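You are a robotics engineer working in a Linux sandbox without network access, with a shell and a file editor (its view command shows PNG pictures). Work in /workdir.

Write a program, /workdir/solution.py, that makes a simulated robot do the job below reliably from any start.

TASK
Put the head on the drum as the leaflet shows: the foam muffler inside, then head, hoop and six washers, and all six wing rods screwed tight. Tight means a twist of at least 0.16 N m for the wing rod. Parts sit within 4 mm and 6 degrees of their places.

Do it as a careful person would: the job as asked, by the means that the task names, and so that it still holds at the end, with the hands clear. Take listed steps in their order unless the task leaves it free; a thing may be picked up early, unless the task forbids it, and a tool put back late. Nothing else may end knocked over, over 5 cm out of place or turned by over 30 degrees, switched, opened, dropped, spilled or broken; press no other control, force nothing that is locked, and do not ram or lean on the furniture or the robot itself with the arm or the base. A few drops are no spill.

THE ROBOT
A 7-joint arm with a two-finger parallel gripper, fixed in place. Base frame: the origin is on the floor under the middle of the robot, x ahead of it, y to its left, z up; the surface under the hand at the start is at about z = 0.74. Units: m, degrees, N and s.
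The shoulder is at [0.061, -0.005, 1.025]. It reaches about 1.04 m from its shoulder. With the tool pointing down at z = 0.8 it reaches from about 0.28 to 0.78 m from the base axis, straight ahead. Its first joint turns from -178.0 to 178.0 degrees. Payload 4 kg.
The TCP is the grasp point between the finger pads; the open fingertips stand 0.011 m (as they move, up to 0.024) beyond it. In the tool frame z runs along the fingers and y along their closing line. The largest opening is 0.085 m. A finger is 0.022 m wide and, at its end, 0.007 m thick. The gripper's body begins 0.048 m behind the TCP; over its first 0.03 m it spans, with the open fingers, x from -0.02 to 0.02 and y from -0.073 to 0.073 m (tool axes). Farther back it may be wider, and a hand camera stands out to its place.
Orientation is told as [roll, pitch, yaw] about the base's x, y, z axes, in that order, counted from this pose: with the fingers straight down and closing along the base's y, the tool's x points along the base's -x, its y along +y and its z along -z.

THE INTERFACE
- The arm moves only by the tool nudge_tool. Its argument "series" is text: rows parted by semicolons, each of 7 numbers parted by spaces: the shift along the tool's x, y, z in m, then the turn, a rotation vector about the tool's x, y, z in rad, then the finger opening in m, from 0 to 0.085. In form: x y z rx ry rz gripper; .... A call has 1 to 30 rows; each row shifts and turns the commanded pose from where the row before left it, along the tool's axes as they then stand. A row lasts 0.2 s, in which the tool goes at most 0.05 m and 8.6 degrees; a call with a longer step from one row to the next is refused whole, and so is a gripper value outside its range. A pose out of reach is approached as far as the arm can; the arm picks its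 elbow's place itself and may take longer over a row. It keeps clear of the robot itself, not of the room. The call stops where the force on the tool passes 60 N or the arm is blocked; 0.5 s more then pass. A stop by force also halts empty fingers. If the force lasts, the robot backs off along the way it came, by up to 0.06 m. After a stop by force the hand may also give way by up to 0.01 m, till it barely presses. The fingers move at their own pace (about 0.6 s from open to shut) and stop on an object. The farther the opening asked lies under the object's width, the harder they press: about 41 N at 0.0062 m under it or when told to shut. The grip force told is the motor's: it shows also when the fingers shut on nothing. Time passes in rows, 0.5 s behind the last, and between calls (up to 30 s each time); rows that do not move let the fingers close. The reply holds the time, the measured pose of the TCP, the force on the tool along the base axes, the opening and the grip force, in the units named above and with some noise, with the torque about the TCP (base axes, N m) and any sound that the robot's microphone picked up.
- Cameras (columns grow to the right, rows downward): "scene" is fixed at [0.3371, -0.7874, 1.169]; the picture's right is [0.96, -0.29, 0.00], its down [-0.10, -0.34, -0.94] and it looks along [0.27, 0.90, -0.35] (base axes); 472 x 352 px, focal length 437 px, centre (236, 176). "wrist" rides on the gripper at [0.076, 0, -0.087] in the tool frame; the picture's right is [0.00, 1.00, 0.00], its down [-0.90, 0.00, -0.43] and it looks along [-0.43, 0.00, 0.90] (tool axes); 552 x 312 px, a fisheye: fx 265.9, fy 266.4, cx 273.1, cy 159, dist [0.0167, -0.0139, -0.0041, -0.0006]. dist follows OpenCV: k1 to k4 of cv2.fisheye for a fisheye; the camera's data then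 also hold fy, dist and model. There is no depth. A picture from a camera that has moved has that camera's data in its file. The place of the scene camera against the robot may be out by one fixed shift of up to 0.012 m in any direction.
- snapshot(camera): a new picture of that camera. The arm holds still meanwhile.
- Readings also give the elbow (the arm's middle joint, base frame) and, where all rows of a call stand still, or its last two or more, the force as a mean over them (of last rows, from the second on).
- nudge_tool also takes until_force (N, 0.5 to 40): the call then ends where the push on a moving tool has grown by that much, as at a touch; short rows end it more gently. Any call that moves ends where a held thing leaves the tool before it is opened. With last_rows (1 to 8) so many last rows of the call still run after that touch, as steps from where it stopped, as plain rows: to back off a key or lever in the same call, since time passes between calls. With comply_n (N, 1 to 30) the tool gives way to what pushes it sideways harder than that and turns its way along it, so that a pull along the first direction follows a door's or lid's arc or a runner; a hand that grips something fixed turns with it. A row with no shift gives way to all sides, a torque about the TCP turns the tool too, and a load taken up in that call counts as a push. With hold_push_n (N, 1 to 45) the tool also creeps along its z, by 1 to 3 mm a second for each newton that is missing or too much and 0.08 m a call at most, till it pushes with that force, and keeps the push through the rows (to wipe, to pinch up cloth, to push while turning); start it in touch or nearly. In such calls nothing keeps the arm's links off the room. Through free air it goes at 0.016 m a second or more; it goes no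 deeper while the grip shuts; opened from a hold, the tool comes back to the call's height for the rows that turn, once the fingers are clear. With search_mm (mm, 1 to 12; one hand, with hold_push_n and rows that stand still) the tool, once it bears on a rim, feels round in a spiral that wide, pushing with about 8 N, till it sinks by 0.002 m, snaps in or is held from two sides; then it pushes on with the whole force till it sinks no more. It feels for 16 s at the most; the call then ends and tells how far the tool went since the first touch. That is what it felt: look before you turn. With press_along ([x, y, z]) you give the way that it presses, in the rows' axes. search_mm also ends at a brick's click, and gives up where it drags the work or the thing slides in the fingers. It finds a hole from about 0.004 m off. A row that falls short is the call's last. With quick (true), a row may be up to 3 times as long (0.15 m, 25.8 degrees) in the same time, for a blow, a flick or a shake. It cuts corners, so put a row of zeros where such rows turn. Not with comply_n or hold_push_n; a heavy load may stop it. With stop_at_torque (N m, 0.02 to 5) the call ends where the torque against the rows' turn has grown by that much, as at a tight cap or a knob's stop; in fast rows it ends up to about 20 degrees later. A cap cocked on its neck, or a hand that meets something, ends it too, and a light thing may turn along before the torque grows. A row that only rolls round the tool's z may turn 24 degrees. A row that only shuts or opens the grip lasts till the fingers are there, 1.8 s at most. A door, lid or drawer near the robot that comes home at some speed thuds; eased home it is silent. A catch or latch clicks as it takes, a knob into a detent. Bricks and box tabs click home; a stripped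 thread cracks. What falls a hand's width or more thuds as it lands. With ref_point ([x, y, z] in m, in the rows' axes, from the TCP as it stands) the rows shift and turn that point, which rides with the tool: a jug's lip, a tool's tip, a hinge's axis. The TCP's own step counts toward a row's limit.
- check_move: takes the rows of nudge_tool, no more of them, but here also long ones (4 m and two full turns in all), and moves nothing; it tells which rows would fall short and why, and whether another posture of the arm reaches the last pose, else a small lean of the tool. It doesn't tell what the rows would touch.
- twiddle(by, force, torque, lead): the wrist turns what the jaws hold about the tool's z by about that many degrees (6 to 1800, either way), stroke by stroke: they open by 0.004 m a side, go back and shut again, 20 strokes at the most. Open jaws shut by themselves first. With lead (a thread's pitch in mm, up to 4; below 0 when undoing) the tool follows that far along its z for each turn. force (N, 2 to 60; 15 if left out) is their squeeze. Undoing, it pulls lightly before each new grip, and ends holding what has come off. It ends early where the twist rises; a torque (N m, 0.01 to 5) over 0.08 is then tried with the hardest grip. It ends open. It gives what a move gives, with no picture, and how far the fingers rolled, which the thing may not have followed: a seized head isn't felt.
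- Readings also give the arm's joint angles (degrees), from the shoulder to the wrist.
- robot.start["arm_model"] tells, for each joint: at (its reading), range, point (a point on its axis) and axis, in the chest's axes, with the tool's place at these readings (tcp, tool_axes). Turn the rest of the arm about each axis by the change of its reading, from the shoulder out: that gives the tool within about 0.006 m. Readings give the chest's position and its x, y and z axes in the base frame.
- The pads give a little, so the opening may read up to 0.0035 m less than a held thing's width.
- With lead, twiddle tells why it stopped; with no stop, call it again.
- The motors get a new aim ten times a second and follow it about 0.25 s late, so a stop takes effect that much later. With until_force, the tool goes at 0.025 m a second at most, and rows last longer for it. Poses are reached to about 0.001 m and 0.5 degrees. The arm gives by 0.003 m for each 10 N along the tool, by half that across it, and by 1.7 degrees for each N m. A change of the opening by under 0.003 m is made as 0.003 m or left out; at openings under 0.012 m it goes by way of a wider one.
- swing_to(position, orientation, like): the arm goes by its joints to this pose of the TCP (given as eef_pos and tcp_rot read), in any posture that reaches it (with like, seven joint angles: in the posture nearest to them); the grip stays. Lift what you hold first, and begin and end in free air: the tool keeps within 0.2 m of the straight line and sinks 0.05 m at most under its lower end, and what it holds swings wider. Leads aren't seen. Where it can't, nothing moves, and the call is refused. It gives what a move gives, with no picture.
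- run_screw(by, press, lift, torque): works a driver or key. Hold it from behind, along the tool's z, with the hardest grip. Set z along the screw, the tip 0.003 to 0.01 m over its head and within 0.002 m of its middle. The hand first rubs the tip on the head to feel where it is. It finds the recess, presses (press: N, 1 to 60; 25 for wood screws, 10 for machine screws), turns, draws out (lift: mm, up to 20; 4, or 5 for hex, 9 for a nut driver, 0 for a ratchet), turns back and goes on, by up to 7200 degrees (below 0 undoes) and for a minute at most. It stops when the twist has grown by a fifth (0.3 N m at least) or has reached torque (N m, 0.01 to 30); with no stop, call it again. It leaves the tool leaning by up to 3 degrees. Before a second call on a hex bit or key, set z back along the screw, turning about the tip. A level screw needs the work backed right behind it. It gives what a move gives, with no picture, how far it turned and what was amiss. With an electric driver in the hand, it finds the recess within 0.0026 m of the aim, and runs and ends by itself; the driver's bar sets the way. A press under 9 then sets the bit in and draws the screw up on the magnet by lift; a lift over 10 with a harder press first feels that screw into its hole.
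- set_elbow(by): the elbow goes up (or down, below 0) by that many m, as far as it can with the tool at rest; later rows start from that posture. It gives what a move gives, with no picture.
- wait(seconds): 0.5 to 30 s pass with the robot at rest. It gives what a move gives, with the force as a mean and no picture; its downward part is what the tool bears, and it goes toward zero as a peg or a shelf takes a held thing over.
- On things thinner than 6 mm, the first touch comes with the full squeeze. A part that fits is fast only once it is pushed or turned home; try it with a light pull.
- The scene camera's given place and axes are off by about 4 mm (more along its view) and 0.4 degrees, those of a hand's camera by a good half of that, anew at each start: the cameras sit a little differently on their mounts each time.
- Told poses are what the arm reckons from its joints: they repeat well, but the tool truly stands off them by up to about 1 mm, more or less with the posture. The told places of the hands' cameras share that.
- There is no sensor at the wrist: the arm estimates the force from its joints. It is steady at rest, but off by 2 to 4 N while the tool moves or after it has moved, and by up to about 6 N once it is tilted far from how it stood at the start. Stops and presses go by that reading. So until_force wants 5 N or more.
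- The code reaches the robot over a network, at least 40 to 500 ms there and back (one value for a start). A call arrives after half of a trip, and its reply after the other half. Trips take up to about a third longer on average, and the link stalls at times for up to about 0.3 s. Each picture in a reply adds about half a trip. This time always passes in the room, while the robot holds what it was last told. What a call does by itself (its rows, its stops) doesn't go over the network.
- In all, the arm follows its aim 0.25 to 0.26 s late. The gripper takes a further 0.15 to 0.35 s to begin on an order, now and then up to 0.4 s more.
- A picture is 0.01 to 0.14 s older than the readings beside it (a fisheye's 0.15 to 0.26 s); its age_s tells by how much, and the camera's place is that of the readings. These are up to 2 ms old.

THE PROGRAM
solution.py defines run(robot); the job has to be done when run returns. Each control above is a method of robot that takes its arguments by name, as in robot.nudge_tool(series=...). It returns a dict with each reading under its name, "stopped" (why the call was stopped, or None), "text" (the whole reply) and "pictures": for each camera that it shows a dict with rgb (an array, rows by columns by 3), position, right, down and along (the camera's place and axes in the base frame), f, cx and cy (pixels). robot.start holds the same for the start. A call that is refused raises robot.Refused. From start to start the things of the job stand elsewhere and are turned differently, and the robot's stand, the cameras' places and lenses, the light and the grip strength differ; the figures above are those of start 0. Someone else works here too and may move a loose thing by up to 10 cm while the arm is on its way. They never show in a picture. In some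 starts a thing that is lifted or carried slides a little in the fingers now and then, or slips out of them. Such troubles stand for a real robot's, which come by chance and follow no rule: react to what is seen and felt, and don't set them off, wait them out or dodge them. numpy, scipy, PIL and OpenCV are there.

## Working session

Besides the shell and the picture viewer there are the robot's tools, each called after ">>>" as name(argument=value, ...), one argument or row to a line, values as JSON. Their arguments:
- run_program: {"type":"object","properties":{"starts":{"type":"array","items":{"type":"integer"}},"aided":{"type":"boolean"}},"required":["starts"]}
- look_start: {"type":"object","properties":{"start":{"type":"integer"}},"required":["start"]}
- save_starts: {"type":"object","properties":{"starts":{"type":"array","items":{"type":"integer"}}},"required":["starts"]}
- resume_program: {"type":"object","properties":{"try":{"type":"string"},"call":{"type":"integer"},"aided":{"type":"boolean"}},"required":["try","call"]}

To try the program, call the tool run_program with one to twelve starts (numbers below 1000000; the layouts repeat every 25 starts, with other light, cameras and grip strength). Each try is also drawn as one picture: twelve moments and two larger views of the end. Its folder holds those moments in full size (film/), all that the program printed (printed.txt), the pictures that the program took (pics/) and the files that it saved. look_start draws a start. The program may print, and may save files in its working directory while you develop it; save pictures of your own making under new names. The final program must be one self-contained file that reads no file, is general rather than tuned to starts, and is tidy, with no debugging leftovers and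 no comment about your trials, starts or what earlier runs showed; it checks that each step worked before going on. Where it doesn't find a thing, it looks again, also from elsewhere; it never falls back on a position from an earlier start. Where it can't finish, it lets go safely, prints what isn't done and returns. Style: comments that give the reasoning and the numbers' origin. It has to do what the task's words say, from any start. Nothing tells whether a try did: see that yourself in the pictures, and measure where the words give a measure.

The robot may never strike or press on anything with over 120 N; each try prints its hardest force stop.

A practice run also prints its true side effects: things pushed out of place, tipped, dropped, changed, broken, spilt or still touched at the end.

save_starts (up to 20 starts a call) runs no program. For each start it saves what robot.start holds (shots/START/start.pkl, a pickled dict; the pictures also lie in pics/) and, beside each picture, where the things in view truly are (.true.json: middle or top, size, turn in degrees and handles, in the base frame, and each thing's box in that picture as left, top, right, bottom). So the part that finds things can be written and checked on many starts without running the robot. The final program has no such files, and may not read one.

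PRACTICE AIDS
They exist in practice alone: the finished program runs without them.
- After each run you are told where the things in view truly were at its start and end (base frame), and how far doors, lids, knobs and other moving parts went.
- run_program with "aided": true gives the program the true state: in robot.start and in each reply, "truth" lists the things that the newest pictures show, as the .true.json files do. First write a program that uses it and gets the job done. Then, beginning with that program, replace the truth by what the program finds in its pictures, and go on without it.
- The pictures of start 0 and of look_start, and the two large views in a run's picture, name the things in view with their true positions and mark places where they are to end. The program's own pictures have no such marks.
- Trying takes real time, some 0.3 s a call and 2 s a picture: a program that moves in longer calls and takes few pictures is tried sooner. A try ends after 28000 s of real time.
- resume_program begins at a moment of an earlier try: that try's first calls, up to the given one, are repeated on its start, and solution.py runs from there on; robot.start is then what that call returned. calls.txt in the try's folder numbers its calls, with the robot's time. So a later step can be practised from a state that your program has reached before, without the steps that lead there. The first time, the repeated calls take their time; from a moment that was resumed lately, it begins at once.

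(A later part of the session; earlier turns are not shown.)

```bash
cd /workdir && cat src/i_plan.py src/j_bench.py
```

```text
# ---------------------------------------------------------------------------- planning grasps

class Hold:
    """A way to take a thing: the tool's pose, the thing's width between the pads, the opening to come in
    with, the way out, the thing's pose and its bulk as balls, the opening to shut to, and how far the
    opening may then read off the width."""

    def __init__(self, p, R, width, opening, way, thing_p, thing_R, balls, squeeze=0.0, slack=0.004):
        self.p, self.R, self.width, self.opening, self.way = p, R, width, opening, way
        self.balls, self.squeeze, self.slack, self.crowded = balls, squeeze, slack, False
        self.inner_p, self.inner_R = R.T @ (thing_p - p), R.T @ thing_R

    def load(self):
        return np.column_stack([self.inner_p + self.balls[:, :3] @ self.inner_R.T, self.balls[:, 3]])

    def tool_pose(self, p, R):
        """Where the tool has to be for the thing to have this pose."""
        axes = R @ self.inner_R.T
        return p - axes @ self.inner_p, axes

    def thing_pose(self, p, R):
        return p + R @ self.inner_p, R @ self.inner_R


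def patch(half, low, high):
    return np.array([(u, s) for u in np.arange(0.0005 - half, half, 0.001) for s in np.arange(low, high, 0.001)])


class Face:
    """Where the pads can bear on a small thing: the width between them, the turns of the closing line about
    the thing's z, the face as points (a millimetre apart, across and along that z), how many of them make
    a sure hold, and points that the pads must stay off. `origin` and `axes` may replace the thing's frame."""

    def __init__(self, width, rolls, points, enough, off_limits=np.zeros((0, 2)), origin=(0, 0, 0), axes=np.eye(3)):
        self.width, self.rolls, self.points, self.enough = width, rolls, points, enough
        self.off_limits, self.origin, self.axes = off_limits, origin, axes

    def holds(self, thing):
        """Tool poses that put the pads on this face and point downward: the places, the axes, how sure each
        hold is (up to 1), and a number shared by those with the same axes."""
        shifts = np.array([(x, z) for x in np.arange(-0.012, 0.0121, 0.002) for z in np.arange(-0.012, 0.0121, 0.001)])
        p, R, middle = thing.p + thing.R @ self.origin, thing.R @ self.axes, self.points.mean(0)
        found = []
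        for roll, swing in product(self.rolls, range(-180, 180, 15)):
            axes = R @ turn(UP, roll - 90) @ turn([0, 1, 0], swing)
            if axes[2, 2] > -0.4 or abs(axes[2, 1]) > 0.45:
                continue
            c, s = heading(swing)[:2]

            def covered(plane):
                across, along = ((plane - middle) @ [[c, s], [-s, c]]).T
                return ((np.abs(across - shifts[:, :1]) < 0.011) & (along < shifts[:, 1:])).sum(1)

            sure = np.minimum(covered(self.points) / self.enough, 1) * (covered(self.off_limits) == 0)
            for (x, z), value in zip(shifts[sure > 0.65], sure[sure > 0.65]):
                tcp = p + R[:, 2] * middle[1] + axes @ [x, 0, z - tip_reach(self.width)]
                # Of equally sure holds, those in the middle of the pads forgive most.
                found.append((tcp, axes, value - 5 * abs(x) - 2 * abs(z - 0.006), roll * 1000 + swing))
        return [np.array(column) for column in zip(*found)]


# A rod can be taken by its wing's ends or flats, by its shank or, as a last resort, from wing to tip.
ENDS = Face(0.032, [0, 180], patch(0.0035, -0.0045, 0.004), 50)
FLATS = Face(0.007, [90, 270], patch(0.015, -0.0065, 0.006), 150, patch(0.006, 0.012, 0.024))
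SHANK = Face(0.0045, range(0, 360, 15), patch(0.005, 0.026, 0.054), 170, patch(0.008, 0.0, 0.025))
LENGTH = Face(0.065, [90, 270], patch(0.002, -0.0015, 0.002), 21, origin=(0, 0, 0.0255), axes=turn([1, 0, 0], 90))


def small_holds(thing, faces, fixed, loose, arm, upright):
    """Holds on a rod or a washer that the hand can reach and leave, best first. `fixed` solids must not be
    touched, but the fingertips may go down to a floor; `loose` ones are avoided where that can be. With
    `upright`, holds count less the more the tool would have to lean to stand the thing up."""
    options = []
    for face in faces:
        columns = face.holds(thing)
        if not columns:
            continue
        opening = max(face.width + 0.008, 0.015)
        hand = hand_shape(opening)
        fine = clearance(columns[0], columns[1], hand_shape(face.width)[TIP_CORNERS], fixed) > -0.0002
        places, axes, sure, group = [column[fine] for column in columns]
        if not len(places):
            continue
        room = clearance(places + UP * 0.003, axes, hand, fixed)
        elbow_room = clearance(places + UP * 0.003, axes, hand, loose)
        lean = np.degrees(np.arccos(-axes[:, 2, 2]))
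        merit = 3 * sure + 700 * np.minimum(room, 0.003) + 600 * np.clip(elbow_room, -0.003, 0.003) - (lean / 50) ** 2
        if upright:
            merit -= (np.degrees(np.arccos(np.clip(axes[:, :, 2] @ thing.axis, -1, 1))) / 55) ** 2
            merit += 0.7 * (axes[:, :, 0] @ thing.axis > -0.3)         # the camera sees the tip
        merit[room < 0.0012] = -np.inf
        for g in np.unique(group):
            i = np.flatnonzero(group == g)[np.argmax(merit[group == g])]
            if np.isfinite(merit[i]):
                options.append((merit[i], places[i], axes[i], face.width, opening, elbow_room[i]))
    lying = clearance(thing.p, thing.R, thing.BALLS, fixed)
    for merit, p, R, width, opening, elbow_room in sorted(options, key=lambda option: -option[0]):
        if not arm.reaches(p, R):
            continue
        for way in [UP] if thing.hole is not None else [UP, -R[:, 2], unit(UP - 3 * at(R[:, 2], 0))]:
            path = np.array([way * d for d in (0.008, 0.016, 0.025, 0.035, 0.05)]
                            + [way * 0.05 + UP * h for h in (0.02, 0.05)])
            if clearance(p + path, R, hand_shape(opening), fixed).min() > 0.001 \
                    and clearance(p + path, R, hand_shape(opening), loose).min() > min(elbow_room, 0.001) - 0.001 \
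                    and clearance(thing.p + path, thing.R, thing.BALLS, fixed).min() > min(lying, 0) - 0.001 \
                    and arm.reaches(p + path[-2], R):
                hold = Hold(p, R, width, opening, way, thing.p, thing.R, thing.BALLS)
                hold.crowded = elbow_room < 0
                yield hold
                break


def balls_of(points, radius):
    return np.column_stack([points, np.full(len(points), radius)])


def ranked(holds, fixed, arm, least_gap):
    """Of (cost, hold) pairs, the holds that the hand can come in to and lift from, best first."""
    options = []
    for cost, hold in holds:
        path = hold.p + np.outer([0, 0.012, 0.025, 0.05], hold.way)
        gap = clearance(path, hold.R, hand_shape(hold.opening), fixed).min()
        postures = arm.postures(hold.p, hold.R) if gap > least_gap else []
        if postures and arm.reaches(path[-1], hold.R):
            options.append((cost + 4000 * max(0.008 - gap, 0) + arm.strain(postures[0]), len(options), hold))
    return [hold for *_, hold in sorted(options)]


def muffler_holds(p, R):
    """(Cost, hold) pairs for the muffler: across its round side or, where it lies, across its ends."""
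    balls = np.array([(0, 0, z, 0.029) for z in (-0.015, 0.015)])
    slants = [(0, 0)] + list(product((15, 30, 45, 60, 70), (0, 180)))
    for yaw, (lean, roll) in product(bearing(R[:, 2]) + np.arange(0, 360, 15), slants):
        axes = tool(yaw, lean, roll)
        along = abs(axes[:, 1] @ R[:, 2])
        if (along < 0.1 or along > 0.99) and (lean < 50 or abs(R[2, 2]) < 0.5):
            # The pads bear over the middle of a lying muffler and on the upper half of a standing one.
            tcp = p - axes[:, 2] * 0.008 + R[:, 2] * R[2, 2] * 0.006
            width = 0.055 if along < 0.1 else 0.061
            yield 0.3 * lean, Hold(tcp, axes, width, width + 0.02, UP, p, R, balls, width - 0.017)


def head_holds(p, R):
    """(Cost, hold) pairs for the head: one pad 10 mm under its ring and one on top. The hand's body keeps
    off the table only if the fingers point down a little; the head tips into line as they shut."""
    balls = balls_of(np.vstack([ring(0.1, -0.007), ring(0.05, -0.007, n=12)]), 0.008)
    for azimuth in range(0, 360, 4):
        for dip in (23, 30):
            under = p + R @ (-0.107 * heading(azimuth) - 0.013 * UP)
            across = R @ (np.sin(np.radians(dip)) * heading(azimuth) + np.cos(np.radians(dip)) * UP)
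            for side in (1, -1):
                axes = R @ tool(azimuth, 90 - dip, 90 * side)
                tcp, up = under + across * 0.009 + axes[:, 2] * (0.01 - tip_reach(0.018)), axes[:, 1] * side
                yield 10 * (dip - 23), Hold(tcp, axes, 0.014, 0.036, -axes[:, 2], tcp + 0.0045 * up + 0.1195 * axes[:, 2],
                                            frame(up, np.cross(up, axes[:, 2])), balls, slack=0.01)


def hoop_holds(p, R, depth):
    """(Cost, hold) pairs for the hoop: from above, on its wall between two ears."""
    balls = balls_of(np.vstack([ring(0.105, -0.006), six()]), 0.01)
    for azimuth in range(30, 360, 60):
        for side in (90, -90):
            tcp = p + R @ (0.1043 * heading(azimuth) + UP * (0.016 - depth + tip_reach(0.003)))
            yield 0, Hold(tcp, R @ tool(azimuth + side), 0.004, 0.024, R[:, 2], p, R, balls)


def best_placing(hold, poses, solids, arm, least_gap):
    """Of the thing's poses (cost, place, axes), the number of the one that the hand can best bring it down to
    and let go at; None if there is none."""
    options = []
    for k, (cost, p, R) in enumerate(poses):
        p, R = hold.tool_pose(p, R)
        gap = clearance(p + np.outer([0, 0.02], UP), R, hand_shape(hold.opening), solids).min()
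        if gap > least_gap:
            # The last joint is near its limit when the camera is on the robot's side of the tool.
            inward = -unit(at(p, 0)) @ R[:, 0]
            options.append((cost + 4000 * max(0.008 - gap, 0) + 10 * inward, k, p, R))
    found = []
    for cost, k, p, R in sorted(options, key=lambda option: option[0]):
        postures = arm.postures(p, R)
        if postures and arm.reaches(p + UP * 0.04, R):
            found.append((cost + arm.strain(postures[0]), k))
            if len(found) == 25:
                break
    return min(found)[1] if found else None


# ---------------------------------------------------------------------------- looking about

class Bench:
    """What is known of the things on the table, and the ways to look at them."""

    def __init__(self, robot):
        self.robot, self.arm = robot, Arm(robot)
        self.mount = np.zeros(6)
        self.gain = colour_gain(robot.start["pictures"]["wrist"]["rgb"])
        self.board = self.shell = self.head = self.hoop = self.muffler = None
        self.rods, self.cloths = [], []
        self.washers, self.screwed = {}, {}     # on the drum, by the number of the lug

    def parts(self):
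        """The drum's parts as solids, but for the rods."""
        solids = []
        if self.shell is not None:
            p, R = self.shell
            solids += [post(p, Board.TOP, 0.829, 0.1015, 0.0945),
                       post(p, Board.TOP, SHELL_FLOOR + 0.003, 0.1)]
            solids += [Box(p + R @ (lug * 0.94) - UP * 0.02, R @ turn(UP, 60 * k), [0.016, 0.008, 0.02])
                       for k, lug in enumerate(six())]
        if self.head is not None:
            p, R = self.head
            solids += [Cylinder(p - 0.013 * R[:, 2], p, 0.107)]
        if self.hoop is not None:
            p, R = self.hoop
            solids += [Cylinder(p - 0.014 * R[:, 2], p + 0.016 * R[:, 2], 0.106, 0.103)]
            solids += [Cylinder(p + R @ (ear - 0.003 * UP), p + R @ ear, 0.012) for ear in six()]
        if self.muffler is not None:
            p, R = self.muffler
            solids += [Cylinder(p - 0.0305 * R[:, 2], p + 0.0305 * R[:, 2], 0.0275)]
        return solids + [post(p, EAR_TOP, EAR_TOP + 0.009, 0.008) for p in self.washers.values()]

    def chrome(self):
        """The hoop, the lugs and the glossy shell, as convex parts."""
        (p, R), (centre, axes) = self.hoop, self.shell
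        wall = [np.vstack([barrel(r, -0.015, 0.017, 36)[[k, (k + 1) % 36, k + 36, (k + 1) % 36 + 36]]
                           for r in (0.101, 0.11)]) for k in range(36)]
        return [p + part @ R.T for part in wall + [ear + ring(0.014, n=8) for ear in six()]] \
            + [centre + part @ axes.T for part in [lug + barrel(0.009, -0.04, 0, 8) for lug in six()]
               + [barrel(0.103, Board.TOP - LUG_TOP, 0.017)]]

    def fixed(self):
        """All that the hand must not touch."""
        standing = [rod for rod in self.rods if rod.hole is not None] + list(self.screwed.values())
        return self.board.solids + [self.board.leaflet] + self.parts() + [s for rod in standing for s in rod.solids]

    def loose(self):
        """What takes no harm from a light touch."""
        return self.cloths + [solid for rod in self.rods if rod.hole is None for solid in rod.solids]

    def solids(self):
        return self.fixed() + self.loose() if self.board else []

    def lugs(self):
        return self.shell[0] + six() @ self.shell[1].T

    def ears(self):
        return self.hoop[0] + six() @ self.hoop[1].T

    def free_places(self, room):
        """Places on the table before the board with that much room about them, each with a cost."""
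        places = self.board.grid((-0.27, -0.3), (-0.22, 0.4), 0.04, [TABLE])
        gap = np.min([solid.distance(places + UP * 0.02) for solid in self.solids()], 0)
        return [(300 * max(0.1 - g, 0), p) for g, p in zip(gap, places) if g > room and 0.4 < np.hypot(*p[:2]) < 0.62]

    def go(self, p, R):
        self.arm.travel(p, R, self.solids())

    def picture(self, screened=False):
        """A picture from where the hand is. `screened` takes the shell and the head to hide what is behind."""
        arm = self.arm
        arm.rest()          # the picture is up to 0.26 s older than the readings
        screens = list(self.board.solids) if self.board else []
        if screened:
            screens += [post(self.shell[0], Board.TOP, 0.829, 0.1015),
                        Cylinder(self.head[0] - 0.013 * self.head[1][:, 2], self.head[0], 0.107)]
        reply = self.robot.snapshot(camera="wrist")
        KEEP(self, reply)
        return View(reply["pictures"]["wrist"], self.mount, self.gain, (arm.p, arm.R, arm.opening), screens)

    def vantage(self, eye, target, yaws):
        """A pose of the tool that has its camera at the eye and the target clear of the fingers in the
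        picture, or None. The camera is best on the far side of the tool, for the last joint's sake."""
        arm, solids, hand = self.arm, self.solids(), hand_shape(0.085)
        options = [tool(bearing(eye) + 180 + yaw, -lean) for yaw in yaws for lean in (12, 2, 24, -10, 36, -22, 48)]
        if len(yaws) > 1 and abs(arm.q[6]) < 70 and arm.aim_R[2, 2] < -0.85:
            options.insert(0, arm.aim_R)
        found = []
        for R in options:
            x, y, z = R.T @ unit(target - eye)
            p = eye - R @ CAMERA
            if 5 < np.degrees(np.arctan2(-x, z)) < 29 and abs(y) < 0.45 and clearance(p, R, hand, solids) > 0.016:
                found += [(arm.kin.awkward(q), len(found), p, R) for q in arm.postures(p, R)[:1]]
                if found and (found[-1][0] < 20 or len(found) == 4):
                    break
        return min(found)[2:] if found else None

    def looks(self, target, offsets, most=9, screened=False, yaws=(0, 25, -25, 50, -50, 80, -80, 115, -115)):
        """Pictures of the target from these offsets in the board's axes, or from higher up or nearer to the
        robot if need be; but no two from nearly the same place."""
        views = []
        for offset in offsets:
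            eye = target + self.board.axes @ offset
            eyes = [eye + UP * up - unit(at(eye, 0)) * back for up, back in
                    ((0, 0), (0.02, 0), (0, 0.03), (0.04, 0), (0.02, 0.06), (0.07, 0.03), (0.04, 0.12), (0.1, 0.2))]
            poses = (self.vantage(eye, target, yaws) for eye in eyes
                     if all(angle(eye - target, view.origin - target) > 14 for view in views))
            pose = next(filter(None, poses), None)
            if pose is not None:
                self.arm.grip = 0.085
                self.go(*pose)
                views.append(self.picture(screened))
            if len(views) == most:
                break
        if not views:
            raise Mishap("there is no place to look from")
        return views

    def look_down(self, target, yaws):
        """A picture of a small thing with the tool upright and the camera all but straight over it. Thus an
        error in its height hardly shifts it, and the camera's own error is the same wherever it is used."""
        options = []
        for yaw in yaws:
            R = tool(yaw)
            p = target + UP * 0.175 + R @ ([0.015, 0, 0] - CAMERA)
            postures = self.arm.postures(p, R)
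            if postures and clearance(p, R, hand_shape(round(self.arm.grip, 3)), self.solids()) > 0.008:
                options.append((self.arm.strain(postures[0]) + 0.2 * abs(postures[0][6]), yaw, p, R))
        if not options:
            return self.looks(target, [(0, 0, 0.18)])[0]
        self.go(*min(options, key=lambda option: option[0])[2:])
        return self.picture()

    def look_at_lug(self, k, height, other_way=False):
        """A picture from over lug k, always with the tool turned the same way, unless the other is asked for."""
        lug = at(self.lugs()[k], height)
        outward = bearing(lug - self.shell[0])
        yaws = sorted((outward, outward + 180), key=lambda yaw: abs(wrap(yaw - bearing(lug) - 180)))
        return self.look_down(lug, [yaws[other_way]])

    @staticmethod
    def sight(view, shape, pose, k):
        """Where lug or ear k of a part at about this pose shows, and the share of its outline that does."""
        axes = pose[1] @ turn(UP, 60 * k)
        p, _, share = fit([view], shape, pose[0], axes, [0.003, 0.003, 0, 0, 0, 0], (6, 4, 2, 2))
        return p + 0.121 * axes[:, 0], share

    def measure_lugs(self):
        """Betters the shell's pose by close looks at two opposite lugs, while the hoop doesn't yet hide them."""
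        (near, clear), (far, sharp) = [self.sight(self.look_at_lug(k, LUG_TOP), LUG, self.shell, k) for k in (3, 0)]
        LUGLOG(self, near, far, clear, sharp)
        if min(clear, sharp) > 0.5 and abs(np.linalg.norm(far - near) - 0.242) < 0.003:
            self.shell = (near + far) / 2, turn(UP, bearing(far - near))

    def find_the_board(self):
        """The board from the first picture or, failing that, from pictures all round."""
        arm = self.arm
        views = [View(self.robot.start["pictures"]["wrist"], self.mount, self.gain, (arm.p, arm.R, arm.opening))]
        board, share = find_board(views)
        for azimuth in (0, 45, -45, 85, -85):
            if share > 0.28:
                break
            self.go(0.5 * heading(azimuth) + UP * 1.08, tool(azimuth + 180, -15))
            views.append(self.picture())
            board, share = find_board(views)
        if share <= 0.28:
            raise Failed("the work board is not in sight")
        self.set_board(board)

    def set_board(self, board):
        """Until they are looked at, the big parts are taken to be where the board has room for them."""
        self.board = board
        self.shell = board.place(0.035, 0, LUG_TOP), board.axes
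        self.hoop = board.place(0.025, -0.295, EAR_ON_BOARD), board.axes
        self.head = board.place(0.022, 0.295, FILM_ON_PEDESTAL), board.axes

    def calibrate(self):
        views = []
        for shift in (0.0, 0.03, -0.03):
            row = self.board.place(Board.ROW, -0.29 + shift, Board.STRIP_TOP)
            for yaw, offset in ((-85, (0, -0.03, 0.2)), (0, (0, 0, 0.18)), (85, (0, 0.03, 0.2))):
                views += self.looks(row, [offset], yaws=[yaw])
            result = calibrate(views, self.board)
            if result is not None:
                self.mount = result[0]
                self.set_board(result[1])
                return
        raise Failed("the washers are not in sight")

    def tour(self, wide):
        """Pictures of the table before the board and of the board about the rack or, with `wide`, of all."""
        front = (-0.52, -0.38, -0.23, -0.08, 0.07, 0.21, 0.34, 0.47) if wide else (-0.22, -0.09, 0.05, 0.2, 0.33, 0.46)
        stops = [(-0.25, b) for b in front] + [(-0.085, b) for b in reversed(front) if wide or b > -0.1]
        stops += [(0.08, b) for b in front if wide]
        views = []
        for a, b in stops:
            with suppress(Mishap):      # the far corners may be out of reach
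                views += self.looks(self.board.place(a + 0.02, b, 0.76), [(-0.02, 0, 0.25)], screened=True)
        return views

    def survey(self, wide=False):
        """Looks for the cloths and the rods; gives the pictures."""
        views = self.tour(wide)
        self.cloths = find_cloths(views, self.board)
        self.board = aligned(views, self.board)
        corners = ((-0.38, -0.62), (0.2, 0.6)) if wide else ((-0.35, -0.25), (0.03, 0.55))
        self.rods = find_rods(views, self.board, *corners, self.parts() + self.cloths, self.chrome(), 250)
        SHOW(self, 'survey')
        return views

    def study(self, p, least):
        """Looks closely at the rods about a place, from the side that the rack doesn't hide, and gives the
        one nearest to it, if any has that score."""
        a, b, _ = self.board.local(p)
        side = 1 if a > Board.ROW else -1
        offsets = [(u * side, v, 0.155) for u, v in ((0.012, -0.055), (0.055, 0), (0.012, 0.055), (0, 0), (-0.05, 0))]
        views = self.looks(p, offsets, 3, screened=True)
        found = find_rods(views, self.board, (a - 0.075, b - 0.075), (a + 0.075, b + 0.075),
                          self.parts() + self.cloths, self.chrome(), least)
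        self.rods = found + [rod for rod in self.rods if (rod.hole is not None or np.linalg.norm(rod.p - p) > 0.035)
                             and all(np.linalg.norm(rod.p - new.p) > 0.018 for new in found)]
        SHOW(self, 'study', found)
        return min([rod for rod in found if rod.hole is None and np.linalg.norm(rod.p - p) < 0.05],
                   key=lambda rod: np.linalg.norm(rod.p - p), default=None)

    def over(self, p):
        return self.looks(p, [(-0.02, -0.06, 0.25), (-0.02, 0.06, 0.25), (-0.1, 0, 0.25)], 2)

    def locate(self, shape, guess):
        """Looks for the shell, the head or the hoop about the guess, then all over the board. Its pose is
        told so that the lugs keep their numbers, and the ears get those of their lugs."""
        places = [guess] + [self.board.place(a, b, guess[2]) for a in (0.02, -0.17) for b in (0.3, 0.15, 0, -0.15, -0.3)]
        for place in sorted(places, key=lambda place: np.linalg.norm(place - guess)):
            views = self.over(place)
            pose = find_round(views, shape, place)
            if pose is not None and np.linalg.norm((pose[0] - place)[:2]) > 0.03:
                views = self.over(pose[0])
                pose = find_round(views, shape, pose[0])
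            if pose is not None:
                ROUND(self, shape, pose, views)
                sixths = round(wrap(bearing(self.shell[1][:, 0]) - bearing(pose[1][:, 0])) / 60)
                return pose[0], pose[1] @ turn(UP, 60 * sixths)
        raise Failed("a part of the drum is not in sight")

    def locate_shell(self):
        self.shell = self.locate(SHELL, self.shell[0])

    def locate_muffler(self, guess):
        """Looks closely for the muffler about the guess, or else all over the table first."""
        for _ in range(4):
            if guess is None:
                pose = find_muffler(self.tour(wide=True), self.board, (-0.38, -0.6), (0.2, 0.6))
            else:
                a, b, _ = self.board.local(guess)
                views = self.looks(guess, [(0, -0.07, 0.2), (-0.07, 0, 0.2), (0, 0.07, 0.2)])
                pose = find_muffler(views, self.board, (a - 0.15, b - 0.2), (a + 0.15, b + 0.2))
                if pose is not None and np.linalg.norm(pose[0] - guess) < 0.04:
                    self.muffler = pose
                    MUFF(self, pose)
                    return
            guess = pose and pose[0]
        raise Failed("the muffler is not in sight")
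```

```bash
cd /workdir && cat src/k_hand.py src/l_rack.py
```

```text
# ---------------------------------------------------------------------------- taking and putting down

class Hand:
    """Takes things, lets go of them, and gets clear after a mishap."""

    def __init__(self, bench):
        self.bench, self.arm = bench, bench.arm
        self.hold = self.lost_at = None

    def grip(self, hold):
        """Comes in along the hold's way and shuts the fingers; a mishap if they don't find the thing."""
        arm, bench = self.arm, self.bench
        arm.grip = hold.opening
        bench.go(hold.p + hold.way * 0.05, hold.R)
        arm.move(hold.p + hold.way * 0.012, step=0.015, until_force=12)
        if not arm.stopped:
            arm.refine()
            # Heights are known to a millimetre or two, so a hold that reaches to the floor feels for it.
            floor = clearance(hold.p, hold.R, hand_shape(hold.width)[TIP_CORNERS], bench.board.solids)
            feel = floor < 0.002 and hold.way[2] > 0.5
            last = [(hold.p + UP * 0.003, hold.R), (hold.p - UP * (floor + 0.004), hold.R)] if feel else [(hold.p, hold.R)]
            arm.follow(last, step=0.002 if feel else 0.004, until_force=6 if feel else 9)
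            ST(arm, 'down floor %.4f off %s' % (floor, (arm.p - hold.p).round(4)))
            if feel and arm.stopped:
                arm.shift(UP * (floor + tip_reach(hold.width) - tip_reach(hold.opening)))
        if np.linalg.norm(arm.p - hold.p) < 0.007:
            arm.set_grip(hold.squeeze)
            ST(arm, 'shut')
            if self.has(hold):
                self.hold, arm.load = hold, hold.load()
                return
        self.let_go(hold.opening, hold.way)
        raise Mishap("the fingers missed a thing")

    def has(self, hold):
        arm = self.arm
        if hold.squeeze > 0.02:     # foam yields to the opening asked, and shows only by its force
            return arm.reply["grasp_force"] > 1.5
        return arm.opening > 0.0015 and abs(arm.opening - hold.width) < hold.slack

    def take(self, hold, lift=0.07):
        """Grips a thing and lifts it."""
        arm = self.arm
        self.grip(hold)
        out = hold.p + (hold.way if hold.way[2] > 0.5 else UP) * 0.05
        arm.follow([(out, hold.R), (out + UP * (lift - 0.05), hold.R)], step=0.012)
        ST(arm, 'lifted')
        arm.report_trouble()
        self.check()

    def check(self):
        if not self.has(self.hold):
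            raise Mishap("a thing slipped from the fingers")

    def open(self, opening):
        self.arm.set_grip(opening)
        self.hold, self.arm.load = None, np.zeros((0, 4))

    def let_go(self, opening, way=UP):
        self.open(opening)
        self.arm.shift(way * 0.05, step=0.012)

    def lay_down(self, pose, opening=None):
        """Brings the held thing down to a pose, or as far as it goes, and lets go."""
        p, R = self.hold.tool_pose(*pose)
        self.bench.go(p + UP * 0.03, R)
        self.check()
        self.arm.move(p, step=0.005, until_force=6)
        self.let_go(opening or self.hold.opening)

    def feel_in(self, p, R, offsets, over, within):
        """Lowers the held thing toward a hole, from so far over the tool's place p and at each of the offsets
        in turn, till it gets within so much of that place. True if it does."""
        arm = self.arm
        for offset in offsets:
            arm.move(p + offset + UP * over, R, step=0.004)
            arm.report_trouble()
            arm.refine()
            arm.move(p + offset, step=min(0.003, over / 4), until_force=6)
            ST(arm, 'probe %s short %.4f' % ((offset * 1000).round(1), arm.p[2] - p[2]))
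            self.check()
            if arm.p[2] < p[2] + within:
                return True
            arm.move(at(arm.aim_p, p[2] + over))
        return False

    def get_clear(self):
        """Puts back what is still in the fingers, and lifts the hand."""
        arm, hold = self.arm, self.hold
        arm.rest()
        arm.rebase()
        if hold is not None and self.has(hold):
            try:
                self.bench.go(hold.p + UP * 0.06, hold.R)
                arm.move(hold.p - UP * 0.002, step=0.005, until_force=6)
            except Failed:
                arm.move(at(arm.p, TABLE), step=0.005, until_force=6)
            self.let_go(hold.opening, hold.way)
        self.open(max(arm.opening + 0.006, 0.03))
        arm.move(arm.raised(arm.p, arm.R, arm.q, 0.93)[0], step=0.02)

    def whereabouts(self, guess):
        """Where to look for the thing of the last try: at the guess, unless it was lost on the way."""
        return guess if self.lost_at is None else at(self.lost_at, 0.785)

    @contextmanager
    def mending(self):
        """Runs one try at a step, and gets clear if it ends in a mishap. If a thing was lost, it notes where."""
        self.lost_at = None
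        try:
            yield
        except Mishap as mishap:
            LOG('MISHAP', mishap, 't', self.arm.reply['clock'])
            if self.hold is not None and not self.has(self.hold):
                self.lost_at = self.hold.thing_pose(self.arm.p, self.arm.R)[0]
                DROPPED(self.bench)
            self.get_clear()


# ---------------------------------------------------------------------------- standing the rods in the rack

class Racking:
    """The rods lie about, but can be screwed in only when held from above. So each is taken with the tool
    leaning toward its tip, turned upright and stood in the rack. One that lies badly for that is first
    laid down elsewhere."""
    DEPTH = 0.016       # how far into its hole a rod is put before it is let slide home

    def __init__(self, hand):
        self.hand, self.bench, self.arm = hand, hand.bench, hand.arm

    def hole_poses(self, holes):
        """Poses of a rod put into these holes, each with a cost: far holes are a last resort, and rods
        that still lie by a hole would be harder to get at."""
        bench, poses = self.bench, []
        for k in holes:
            hole = bench.board.rack_holes[k]
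            cost = 30 * (not self.arm.reaches(hole + UP * 0.09, tool(bearing(hole) + 180)))
            cost += sum(12 for rod in bench.rods if rod.hole is None and np.linalg.norm((rod.p - hole)[:2]) < 0.06)
            poses += [(cost, hole + UP * (Rod.TIP - self.DEPTH), frame(-UP, heading(yaw)))
                      for yaw in range(0, 360, 15)]
        return poses

    def table_poses(self, rod):
        """Poses of the rod laid on free table with its tip pointing away from the robot."""
        poses, flat = [], at(rod.axis, 0) + 1e-6
        level = turn_onto(rod.axis, 0.8 * unit(flat) + 0.2 * rod.axis) @ rod.R
        for cost, p in self.bench.free_places(0.06):
            for yaw in (-60, -35, 35, 60):
                R = turn(UP, bearing(p) + yaw - bearing(level[:, 2])) @ level
                low = clearance(p, R, Rod.BALLS, [])
                poses.append((cost + 30 * np.linalg.norm(p - rod.p), p + UP * (0.003 - low), R))
        return poses

    def plan(self, rod, force):
        """A hold on the rod, the hole to put it in (None for the table) and its pose there; or None. Only
        with `force` may the fingers push other rods aside."""
        bench, arm = self.bench, self.arm
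        rods, bench.rods = bench.rods, [other for other in bench.rods if other is not rod]
        fixed, loose = bench.fixed(), bench.loose()
        holes = [k for k in range(6) if all(other.hole != k for other in rods)]
        ways = (((ENDS, FLATS), True, self.hole_poses(holes), 0.003),
                ((ENDS, FLATS, SHANK, LENGTH), False, self.table_poses(rod), -0.001))
        bench.rods = rods
        for faces, upright, poses, least_gap in ways:
            for hold in islice(small_holds(rod, faces, fixed, loose, arm, upright), 8):
                k = None if hold.crowded and not force else best_placing(hold, poses, fixed + loose, arm, least_gap)
                if k is not None:
                    return hold, holes[k // 24] if upright else None, poses[k][1:]
        return None

    def stand(self, k, pose):
        """Brings the held rod over hole k, looks at its tip and the hole, and puts it in. The camera can't
        tell how far off the tip is, so that way is felt out. False if the hole isn't found."""
        arm, bench, hold = self.arm, self.bench, self.hand.hold
        p, R = hold.tool_pose(*pose)
        bench.go(p + UP * (self.DEPTH + 0.008), R)
        view = bench.picture()
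        rod = Rod(*hold.thing_pose(arm.p, arm.R))
        place, axes, share = fit([view], Rod.STEM_SHAPE, rod.p, rod.R, [0.0007] * 3 + [3] * 3, (8, 5, 3, 2, 2))
        tip = Rod(place, axes).tip if share > 0.4 else rod.tip
        hole = bench.board.rack_holes[k]
        seen, _, clear = fit([view], HOLE, hole, np.eye(3), [0.001] * 3 + [0] * 3, (5, 3, 2))
        miss = at((seen if clear > 0.6 else hole) - tip, 0)
        LOG('   hover share %.2f tip moved %s hole %.2f moved %s miss %s' % (share, (tip - rod.tip).round(4), clear, (seen - hole).round(4), miss.round(4)))
        TRUE_ROD(bench, hold)
        ahead = unit(at(hole - view.origin, 0))
        offsets = [(x * ahead + y * np.cross(UP, ahead)) / 1000 for x, y in
                   ((0, 0), (-2, 0), (2, 0), (-4, 0), (4, 0), (1, 2), (1, -2), (-1, 2), (-1, -2), (-6, 0), (6, 0))]
        return self.hand.feel_in(at(arm.p + miss, p[2]), R, offsets, self.DEPTH + 0.004, self.DEPTH / 2)

    def move(self, rod, hold, k, pose):
        hand, bench = self.hand, self.bench
        PLAN(rod, hold, k, pose)
        bench.rods.remove(rod)
        try:
            hand.take(hold)
        except Mishap:
            bench.rods.append(rod)
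            raise
        if k is not None and self.stand(k, pose):
            hand.let_go(hold.opening)
            bench.rods.append(Rod(pose[0] - UP * (Rod.TIP - Rod.COLLAR - self.DEPTH), pose[1], k))
            return
        if k is not None:
            self.arm.shift(UP * 0.03)
            poses = self.table_poses(rod)
            k = best_placing(hold, poses, bench.solids(), self.arm, -0.001)
            if k is None:
                raise Mishap("there is no room to lay a rod down")
            pose = poses[k][1:]
        hand.lay_down(pose)
        bench.rods.append(Rod(*pose))

    def run(self, force):
        """Racks the loose rods that can be got at, those nearest to the rack first, while it is empty."""
        bench, passed = self.bench, []
        for _ in range(16):
            waiting = [rod for rod in bench.rods if rod.hole is None
                       and all(np.linalg.norm(rod.p - p) > 0.015 for p in passed)]
            if not waiting:
                return
            rod = min(waiting, key=lambda rod: bench.board.rack.distance(rod.p))
            with self.hand.mending():
                rod = bench.study(rod.p + 0.012 * rod.axis, 300 if force else 375)
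                plan = rod and self.plan(rod, force)
                if plan:
                    self.move(rod, *plan)
                elif rod:
                    LOG('no plan', bench.board.local(rod.p))
                    passed.append(rod.p)
            if self.hand.lost_at is not None:
                bench.rods.append(Rod(at(self.hand.lost_at, Board.TOP), np.eye(3)))      # to be looked for there

    def rack_all(self):
        """Goes on till pictures show a rod in the rack for each lug that has none."""
        bench = self.bench
        for _ in range(4):
            for force in (False, False, True):
                self.run(force)
            bench.survey()
            if len(bench.rods) + len(bench.screwed) < 6:
                bench.survey(wide=True)
            if sum(rod.hole is not None for rod in bench.rods) + len(bench.screwed) >= 6:
                return
```

```bash
cd /workdir && cat src/m_parts.py
```

```text
# ---------------------------------------------------------------------------- muffler, head and hoop

class BigParts:
    """Each step looks at its part, ends if that is in place, and else moves it and looks again."""

    def __init__(self, hand, racking):
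        self.hand, self.racking, self.bench, self.arm = hand, racking, hand.bench, hand.arm

    def off_centre(self, p):
        return at(p - self.bench.shell[0], 0)

    def muffler_in(self, guess):
        bench = self.bench
        for _ in range(10):
            with self.hand.mending():
                bench.locate_shell()
                bench.locate_muffler(guess)
                p, R = bench.muffler
                # The ring leaves it 2.5 mm all round; standing on the ring, it would lean by 6 degrees.
                if np.linalg.norm(self.off_centre(p)) < 0.0035 and angle(R[:, 2], UP) < 4 \
                        and p[2] < SHELL_FLOOR + 0.034:
                    return
                guess = p
                guess = self.move_muffler(p, R)
            guess = self.hand.whereabouts(guess)
        raise Failed("the muffler is not in its ring")

    def move_muffler(self, p, R):
        """Stands the muffler in its ring or, if no hold allows that, puts it on the table; tells where."""
        bench, arm = self.bench, self.arm
        bench.muffler = None
        solids = bench.solids()
        if angle(R[:, 2], UP) < 5:
            R = np.eye(3)
        holds = ranked(muffler_holds(p, R), solids, arm, 0.002)
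        # Each place is 2 or 3 mm too low, so that the muffler surely touches.
        upright = [frame(end * UP, heading(yaw)) for end in (1, -1) for yaw in range(0, 360, 15)]
        level = turn_onto(R[:, 2], at(R[:, 2], 0) + 1e-6) @ R
        places = bench.free_places(0.07)
        in_ring = [(0, at(bench.shell[0], SHELL_FLOOR + 0.0275), axes) for axes in upright]
        standing = [(cost, at(place, TABLE + 0.028), axes) for cost, place in places for axes in upright[::2]]
        lying = [(cost, at(place, TABLE + 0.026), turn(UP, bearing(place) + yaw - bearing(level[:, 2])) @ level)
                 for cost, place in places for yaw in (60, 120, 240, 300)]
        for poses in (in_ring, standing, lying):
            for hold in holds[:48]:
                k = best_placing(hold, poses, solids, arm, 0.004)
                if k is not None:
                    LOG('PLAN muffler', 'ring' if poses is in_ring else 'stand' if poses is standing else 'lay', 'lean %.0f' % angle(hold.R[:, 2], -UP), hold.width)
                    self.hand.take(hold)
                    self.hand.lay_down(poses[k][1:])
                    return poses[k][1]
        raise Failed("the muffler can't be got at")

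    def head_on(self):
        bench, guess = self.bench, self.bench.head[0]
        for _ in range(8):
            with self.hand.mending():
                p, R = bench.head = bench.locate(HEAD, guess)
                guess = p
                if np.linalg.norm(self.off_centre(p)) < 0.15:
                    bench.locate_shell()
                off = np.linalg.norm(self.off_centre(p))
                if off < 0.003 and p[2] < FILM_TOP + 0.003 and angle(R[:, 2], UP) < 2:
                    return
                if off < 0.05:
                    self.shove_head(p)
                elif self.move_head(p, R):
                    guess = at(bench.shell[0], FILM_TOP)
                else:
                    self.racking.run(force=True)      # rods may lie where the hand has to go
            guess = self.hand.whereabouts(guess)
        raise Failed("the head is not on the shell")

    def move_head(self, p, R):
        """Hooks the far side of the head's ring over the shell's rim, with the finger under its near side
        between two lugs, and draws that finger out. False if the head can't be got at."""
        bench, arm, hand = self.bench, self.arm, self.hand
        head, bench.head = bench.head, None
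        solids = bench.solids()
        for hold in ranked(head_holds(p, R), solids, arm, -0.001)[:10]:
            poses = []
            for azimuth in bearing(bench.shell[1][:, 0]) + np.arange(30, 360, 60):
                ahead = heading(azimuth)
                level = frame(UP, np.cross(UP, ahead))
                poses.append((0, at(bench.shell[0], FILM_TOP + 0.013) + 0.003 * ahead,
                              turn(np.cross(UP, ahead), 7) @ level))
            k = best_placing(hold, poses, solids, arm, -0.006)
            if k is not None:
                break
        else:
            bench.head = head
            return False
        LOG('PLAN head az %.0f dip %.0f to %.0f' % (bearing(hold.R[:, 2]) - bench.board.yaw, 90 - angle(hold.R[:, 2], -UP), 30 + 60 * k))
        hand.take(hold, lift=0.13)
        p, R = hold.tool_pose(*poses[k][1:])
        arm.move(arm.aim_p, turn_onto(hold.R[:, 2], at(hold.R[:, 2], 0)) @ hold.R, twist=4)
        bench.go(p + UP * 0.03, R)
        hand.check()
        back = -unit(at(R[:, 2], 0))
        arm.follow([(p, R), (p + 0.003 * back, R)], step=0.004)
        ST(arm, 'head down')
        arm.set_grip(0.026)
        arm.shift(-R[:, 2] * 0.03, step=0.004)
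        hand.let_go(0.026, unit(UP + 0.4 * back))
        return True

    def shove_head(self, p):
        """Pushes a head that lies on the rim toward the middle, with both fingertips, till it drops on."""
        bench, arm = self.bench, self.arm
        inward = -unit(self.off_centre(p))
        arm.grip = 0.04
        for lean in (0, 15, 30):
            for side in (0, 180):
                R = turn(np.cross(p, UP), lean) @ tool(bearing(inward) + side)
                tip = at(bench.shell[0], 0.8215 + 0.011 * np.sin(np.radians(lean))) - 0.115 * inward
                end = tip - R[:, 2] * tip_reach(arm.grip)
                start = end - inward * (np.linalg.norm(self.off_centre(p)) + 0.012)
                if arm.reaches(start + UP * 0.04, R):
                    bench.go(start + UP * 0.04, R)
                    arm.move(start, step=0.005, until_force=6)
                    arm.move(end, step=0.002, until_force=5)
                    ST(arm, 'shoved')
                    arm.follow([(arm.aim_p - 0.004 * inward, R), (arm.aim_p - 0.004 * inward + UP * 0.05, R)], step=0.01)
                    return
        raise Failed("the head's edge is out of reach")

    def hoop_on(self):
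        bench, guess = self.bench, self.bench.hoop[0]
        for _ in range(8):
            with self.hand.mending():
                p, R = bench.hoop = bench.locate(HOOP, guess)
                guess = p
                miss = np.linalg.norm((bench.ears() - bench.lugs())[:, :2], axis=1).max()
                LOG('hoop miss %.1f' % (miss * 1000))
                # The first two rods will draw its ears the last few millimetres over the lugs.
                if miss < 0.007 and abs(p[2] - EAR_TOP) < 0.003 and angle(R[:, 2], UP) < 1.5:
                    return
                self.move_hoop(p, R)
                guess = at(bench.shell[0], EAR_TOP)
            guess = self.hand.whereabouts(guess)
        raise Failed("the hoop is not on the head")

    def move_hoop(self, p, R):
        """Hooks the hoop's far side over the head's ring, draws it back and lowers the near side."""
        bench, arm, hand = self.bench, self.arm, self.hand
        bench.hoop = None
        solids = bench.solids()
        # On the drum, the head's film lets the inner finger in by only 14 mm.
        depth = 0.016 if p[2] < 0.8 else 0.012
        centre, axes = bench.shell
        poses = [(0, at(centre, EAR_TOP + 0.011), axes @ turn(UP, 60 * k)) for k in range(6)]
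        for hold in ranked(hoop_holds(p, R, depth), solids, arm, -0.001):
            k = best_placing(hold, poses, solids, arm, -0.001)
            if k is not None:
                break
        else:
            raise Failed("the hoop can't be got at")
        hand.take(hold, lift=0.14)
        # It droops in the fingers by 2 or 3 degrees, which is just the slant that is wanted.
        p, R = hold.tool_pose(*poses[k][1:])
        ahead = unit(at(centre - p, 0))
        bench.go(p + 0.003 * ahead + UP * 0.05, R)
        hand.check()
        arm.move(p + 0.003 * ahead + UP * 0.014, step=0.012)
        arm.refine()
        arm.follow([(p + 0.003 * ahead, R), (p - 0.0025 * ahead, R)], step=0.003)
        arm.shift(-UP * 0.015, step=0.002, until_force=5)
        ST(arm, 'hoop down')
        arm.move(at(p, arm.p[2] + 0.0005), step=0.002)
        hand.let_go(0.016)

    def draw_drum(self):
        """Draws the drum toward the shoulder by a lug, till the tool can stand upright over every lug."""
        bench, arm = self.bench, self.arm
        for _ in range(6):
            with self.hand.mending():
                bench.locate_shell()
                centre = bench.shell[0]
                bench.head = at(centre, FILM_TOP), np.eye(3)
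                inward = unit(at(arm.kin.points[1] - centre, 0))
                far = max(bench.lugs(), key=lambda lug: -lug @ inward)
                need = next(d for d in np.arange(0, 0.3, 0.005)
                            if arm.reaches(at(far + d * inward, 0.925), tool(bearing(far) + 180)))
                LOG('draw need', need)
                if need == 0:
                    return
                outward = unit(max(bench.lugs(), key=lambda lug: lug @ inward) - centre)
                R = tool(bearing(-outward), 10, 180)
                p = at(centre + 0.123 * outward, 0.792) - R[:, 2] * tip_reach(0.016)
                self.hand.grip(Hold(p, R, 0.016, 0.036, -R[:, 2], p, R, np.zeros((0, 4))))
                self.hand.hold = None       # it is not to be lifted, whatever happens
                # The drum takes about 8 N to slide, lags 4 mm behind the tool, and turns a little.
                arm.shift(inward * (need + 0.015), step=0.01)
                ST(arm, 'drawn')
                arm.shift(-inward * 0.003)
                self.hand.let_go(0.03, -R[:, 2])
                bench.shell = centre + inward * need, bench.shell[1]
                bench.head = at(bench.shell[0], FILM_TOP), np.eye(3)
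        raise Failed("the far lugs are out of reach")

    def push_drum_to(self, home):
        """Pushes the drum from inside the hoop's far wall, so that it trails straight behind the fingers."""
        bench, arm = self.bench, self.arm
        centre = bench.shell[0]
        if np.linalg.norm(home - centre) < 0.01:
            return
        ahead = unit(at(home - centre, 0))
        arm.set_grip(0)
        for lean in (10, 15, 20, 25, 30):
            for side in (90, -90):
                R = tool(bearing(ahead), lean, side)
                # The shut fingertips are 14 mm thick, and go 3 mm over the film.
                tip = UP * (FILM_TOP + 0.003 + 0.007 * np.sin(np.radians(lean))) - R[:, 2] * tip_reach(0)
                start, end = at(centre, 0) + 0.085 * ahead + tip, at(home, 0) + 0.099 * ahead + tip
                if arm.reaches(end + UP * 0.05, R) and arm.reaches(end, R):
                    bench.go(start + UP * 0.04, R)
                    arm.move(start, step=0.005, until_force=6)
                    arm.move(end, step=0.008)
                    ST(arm, 'pushed')
                    arm.follow([(end - 0.012 * ahead, R), (end - 0.012 * ahead + UP * 0.07, R)], step=0.012)
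                    return
```

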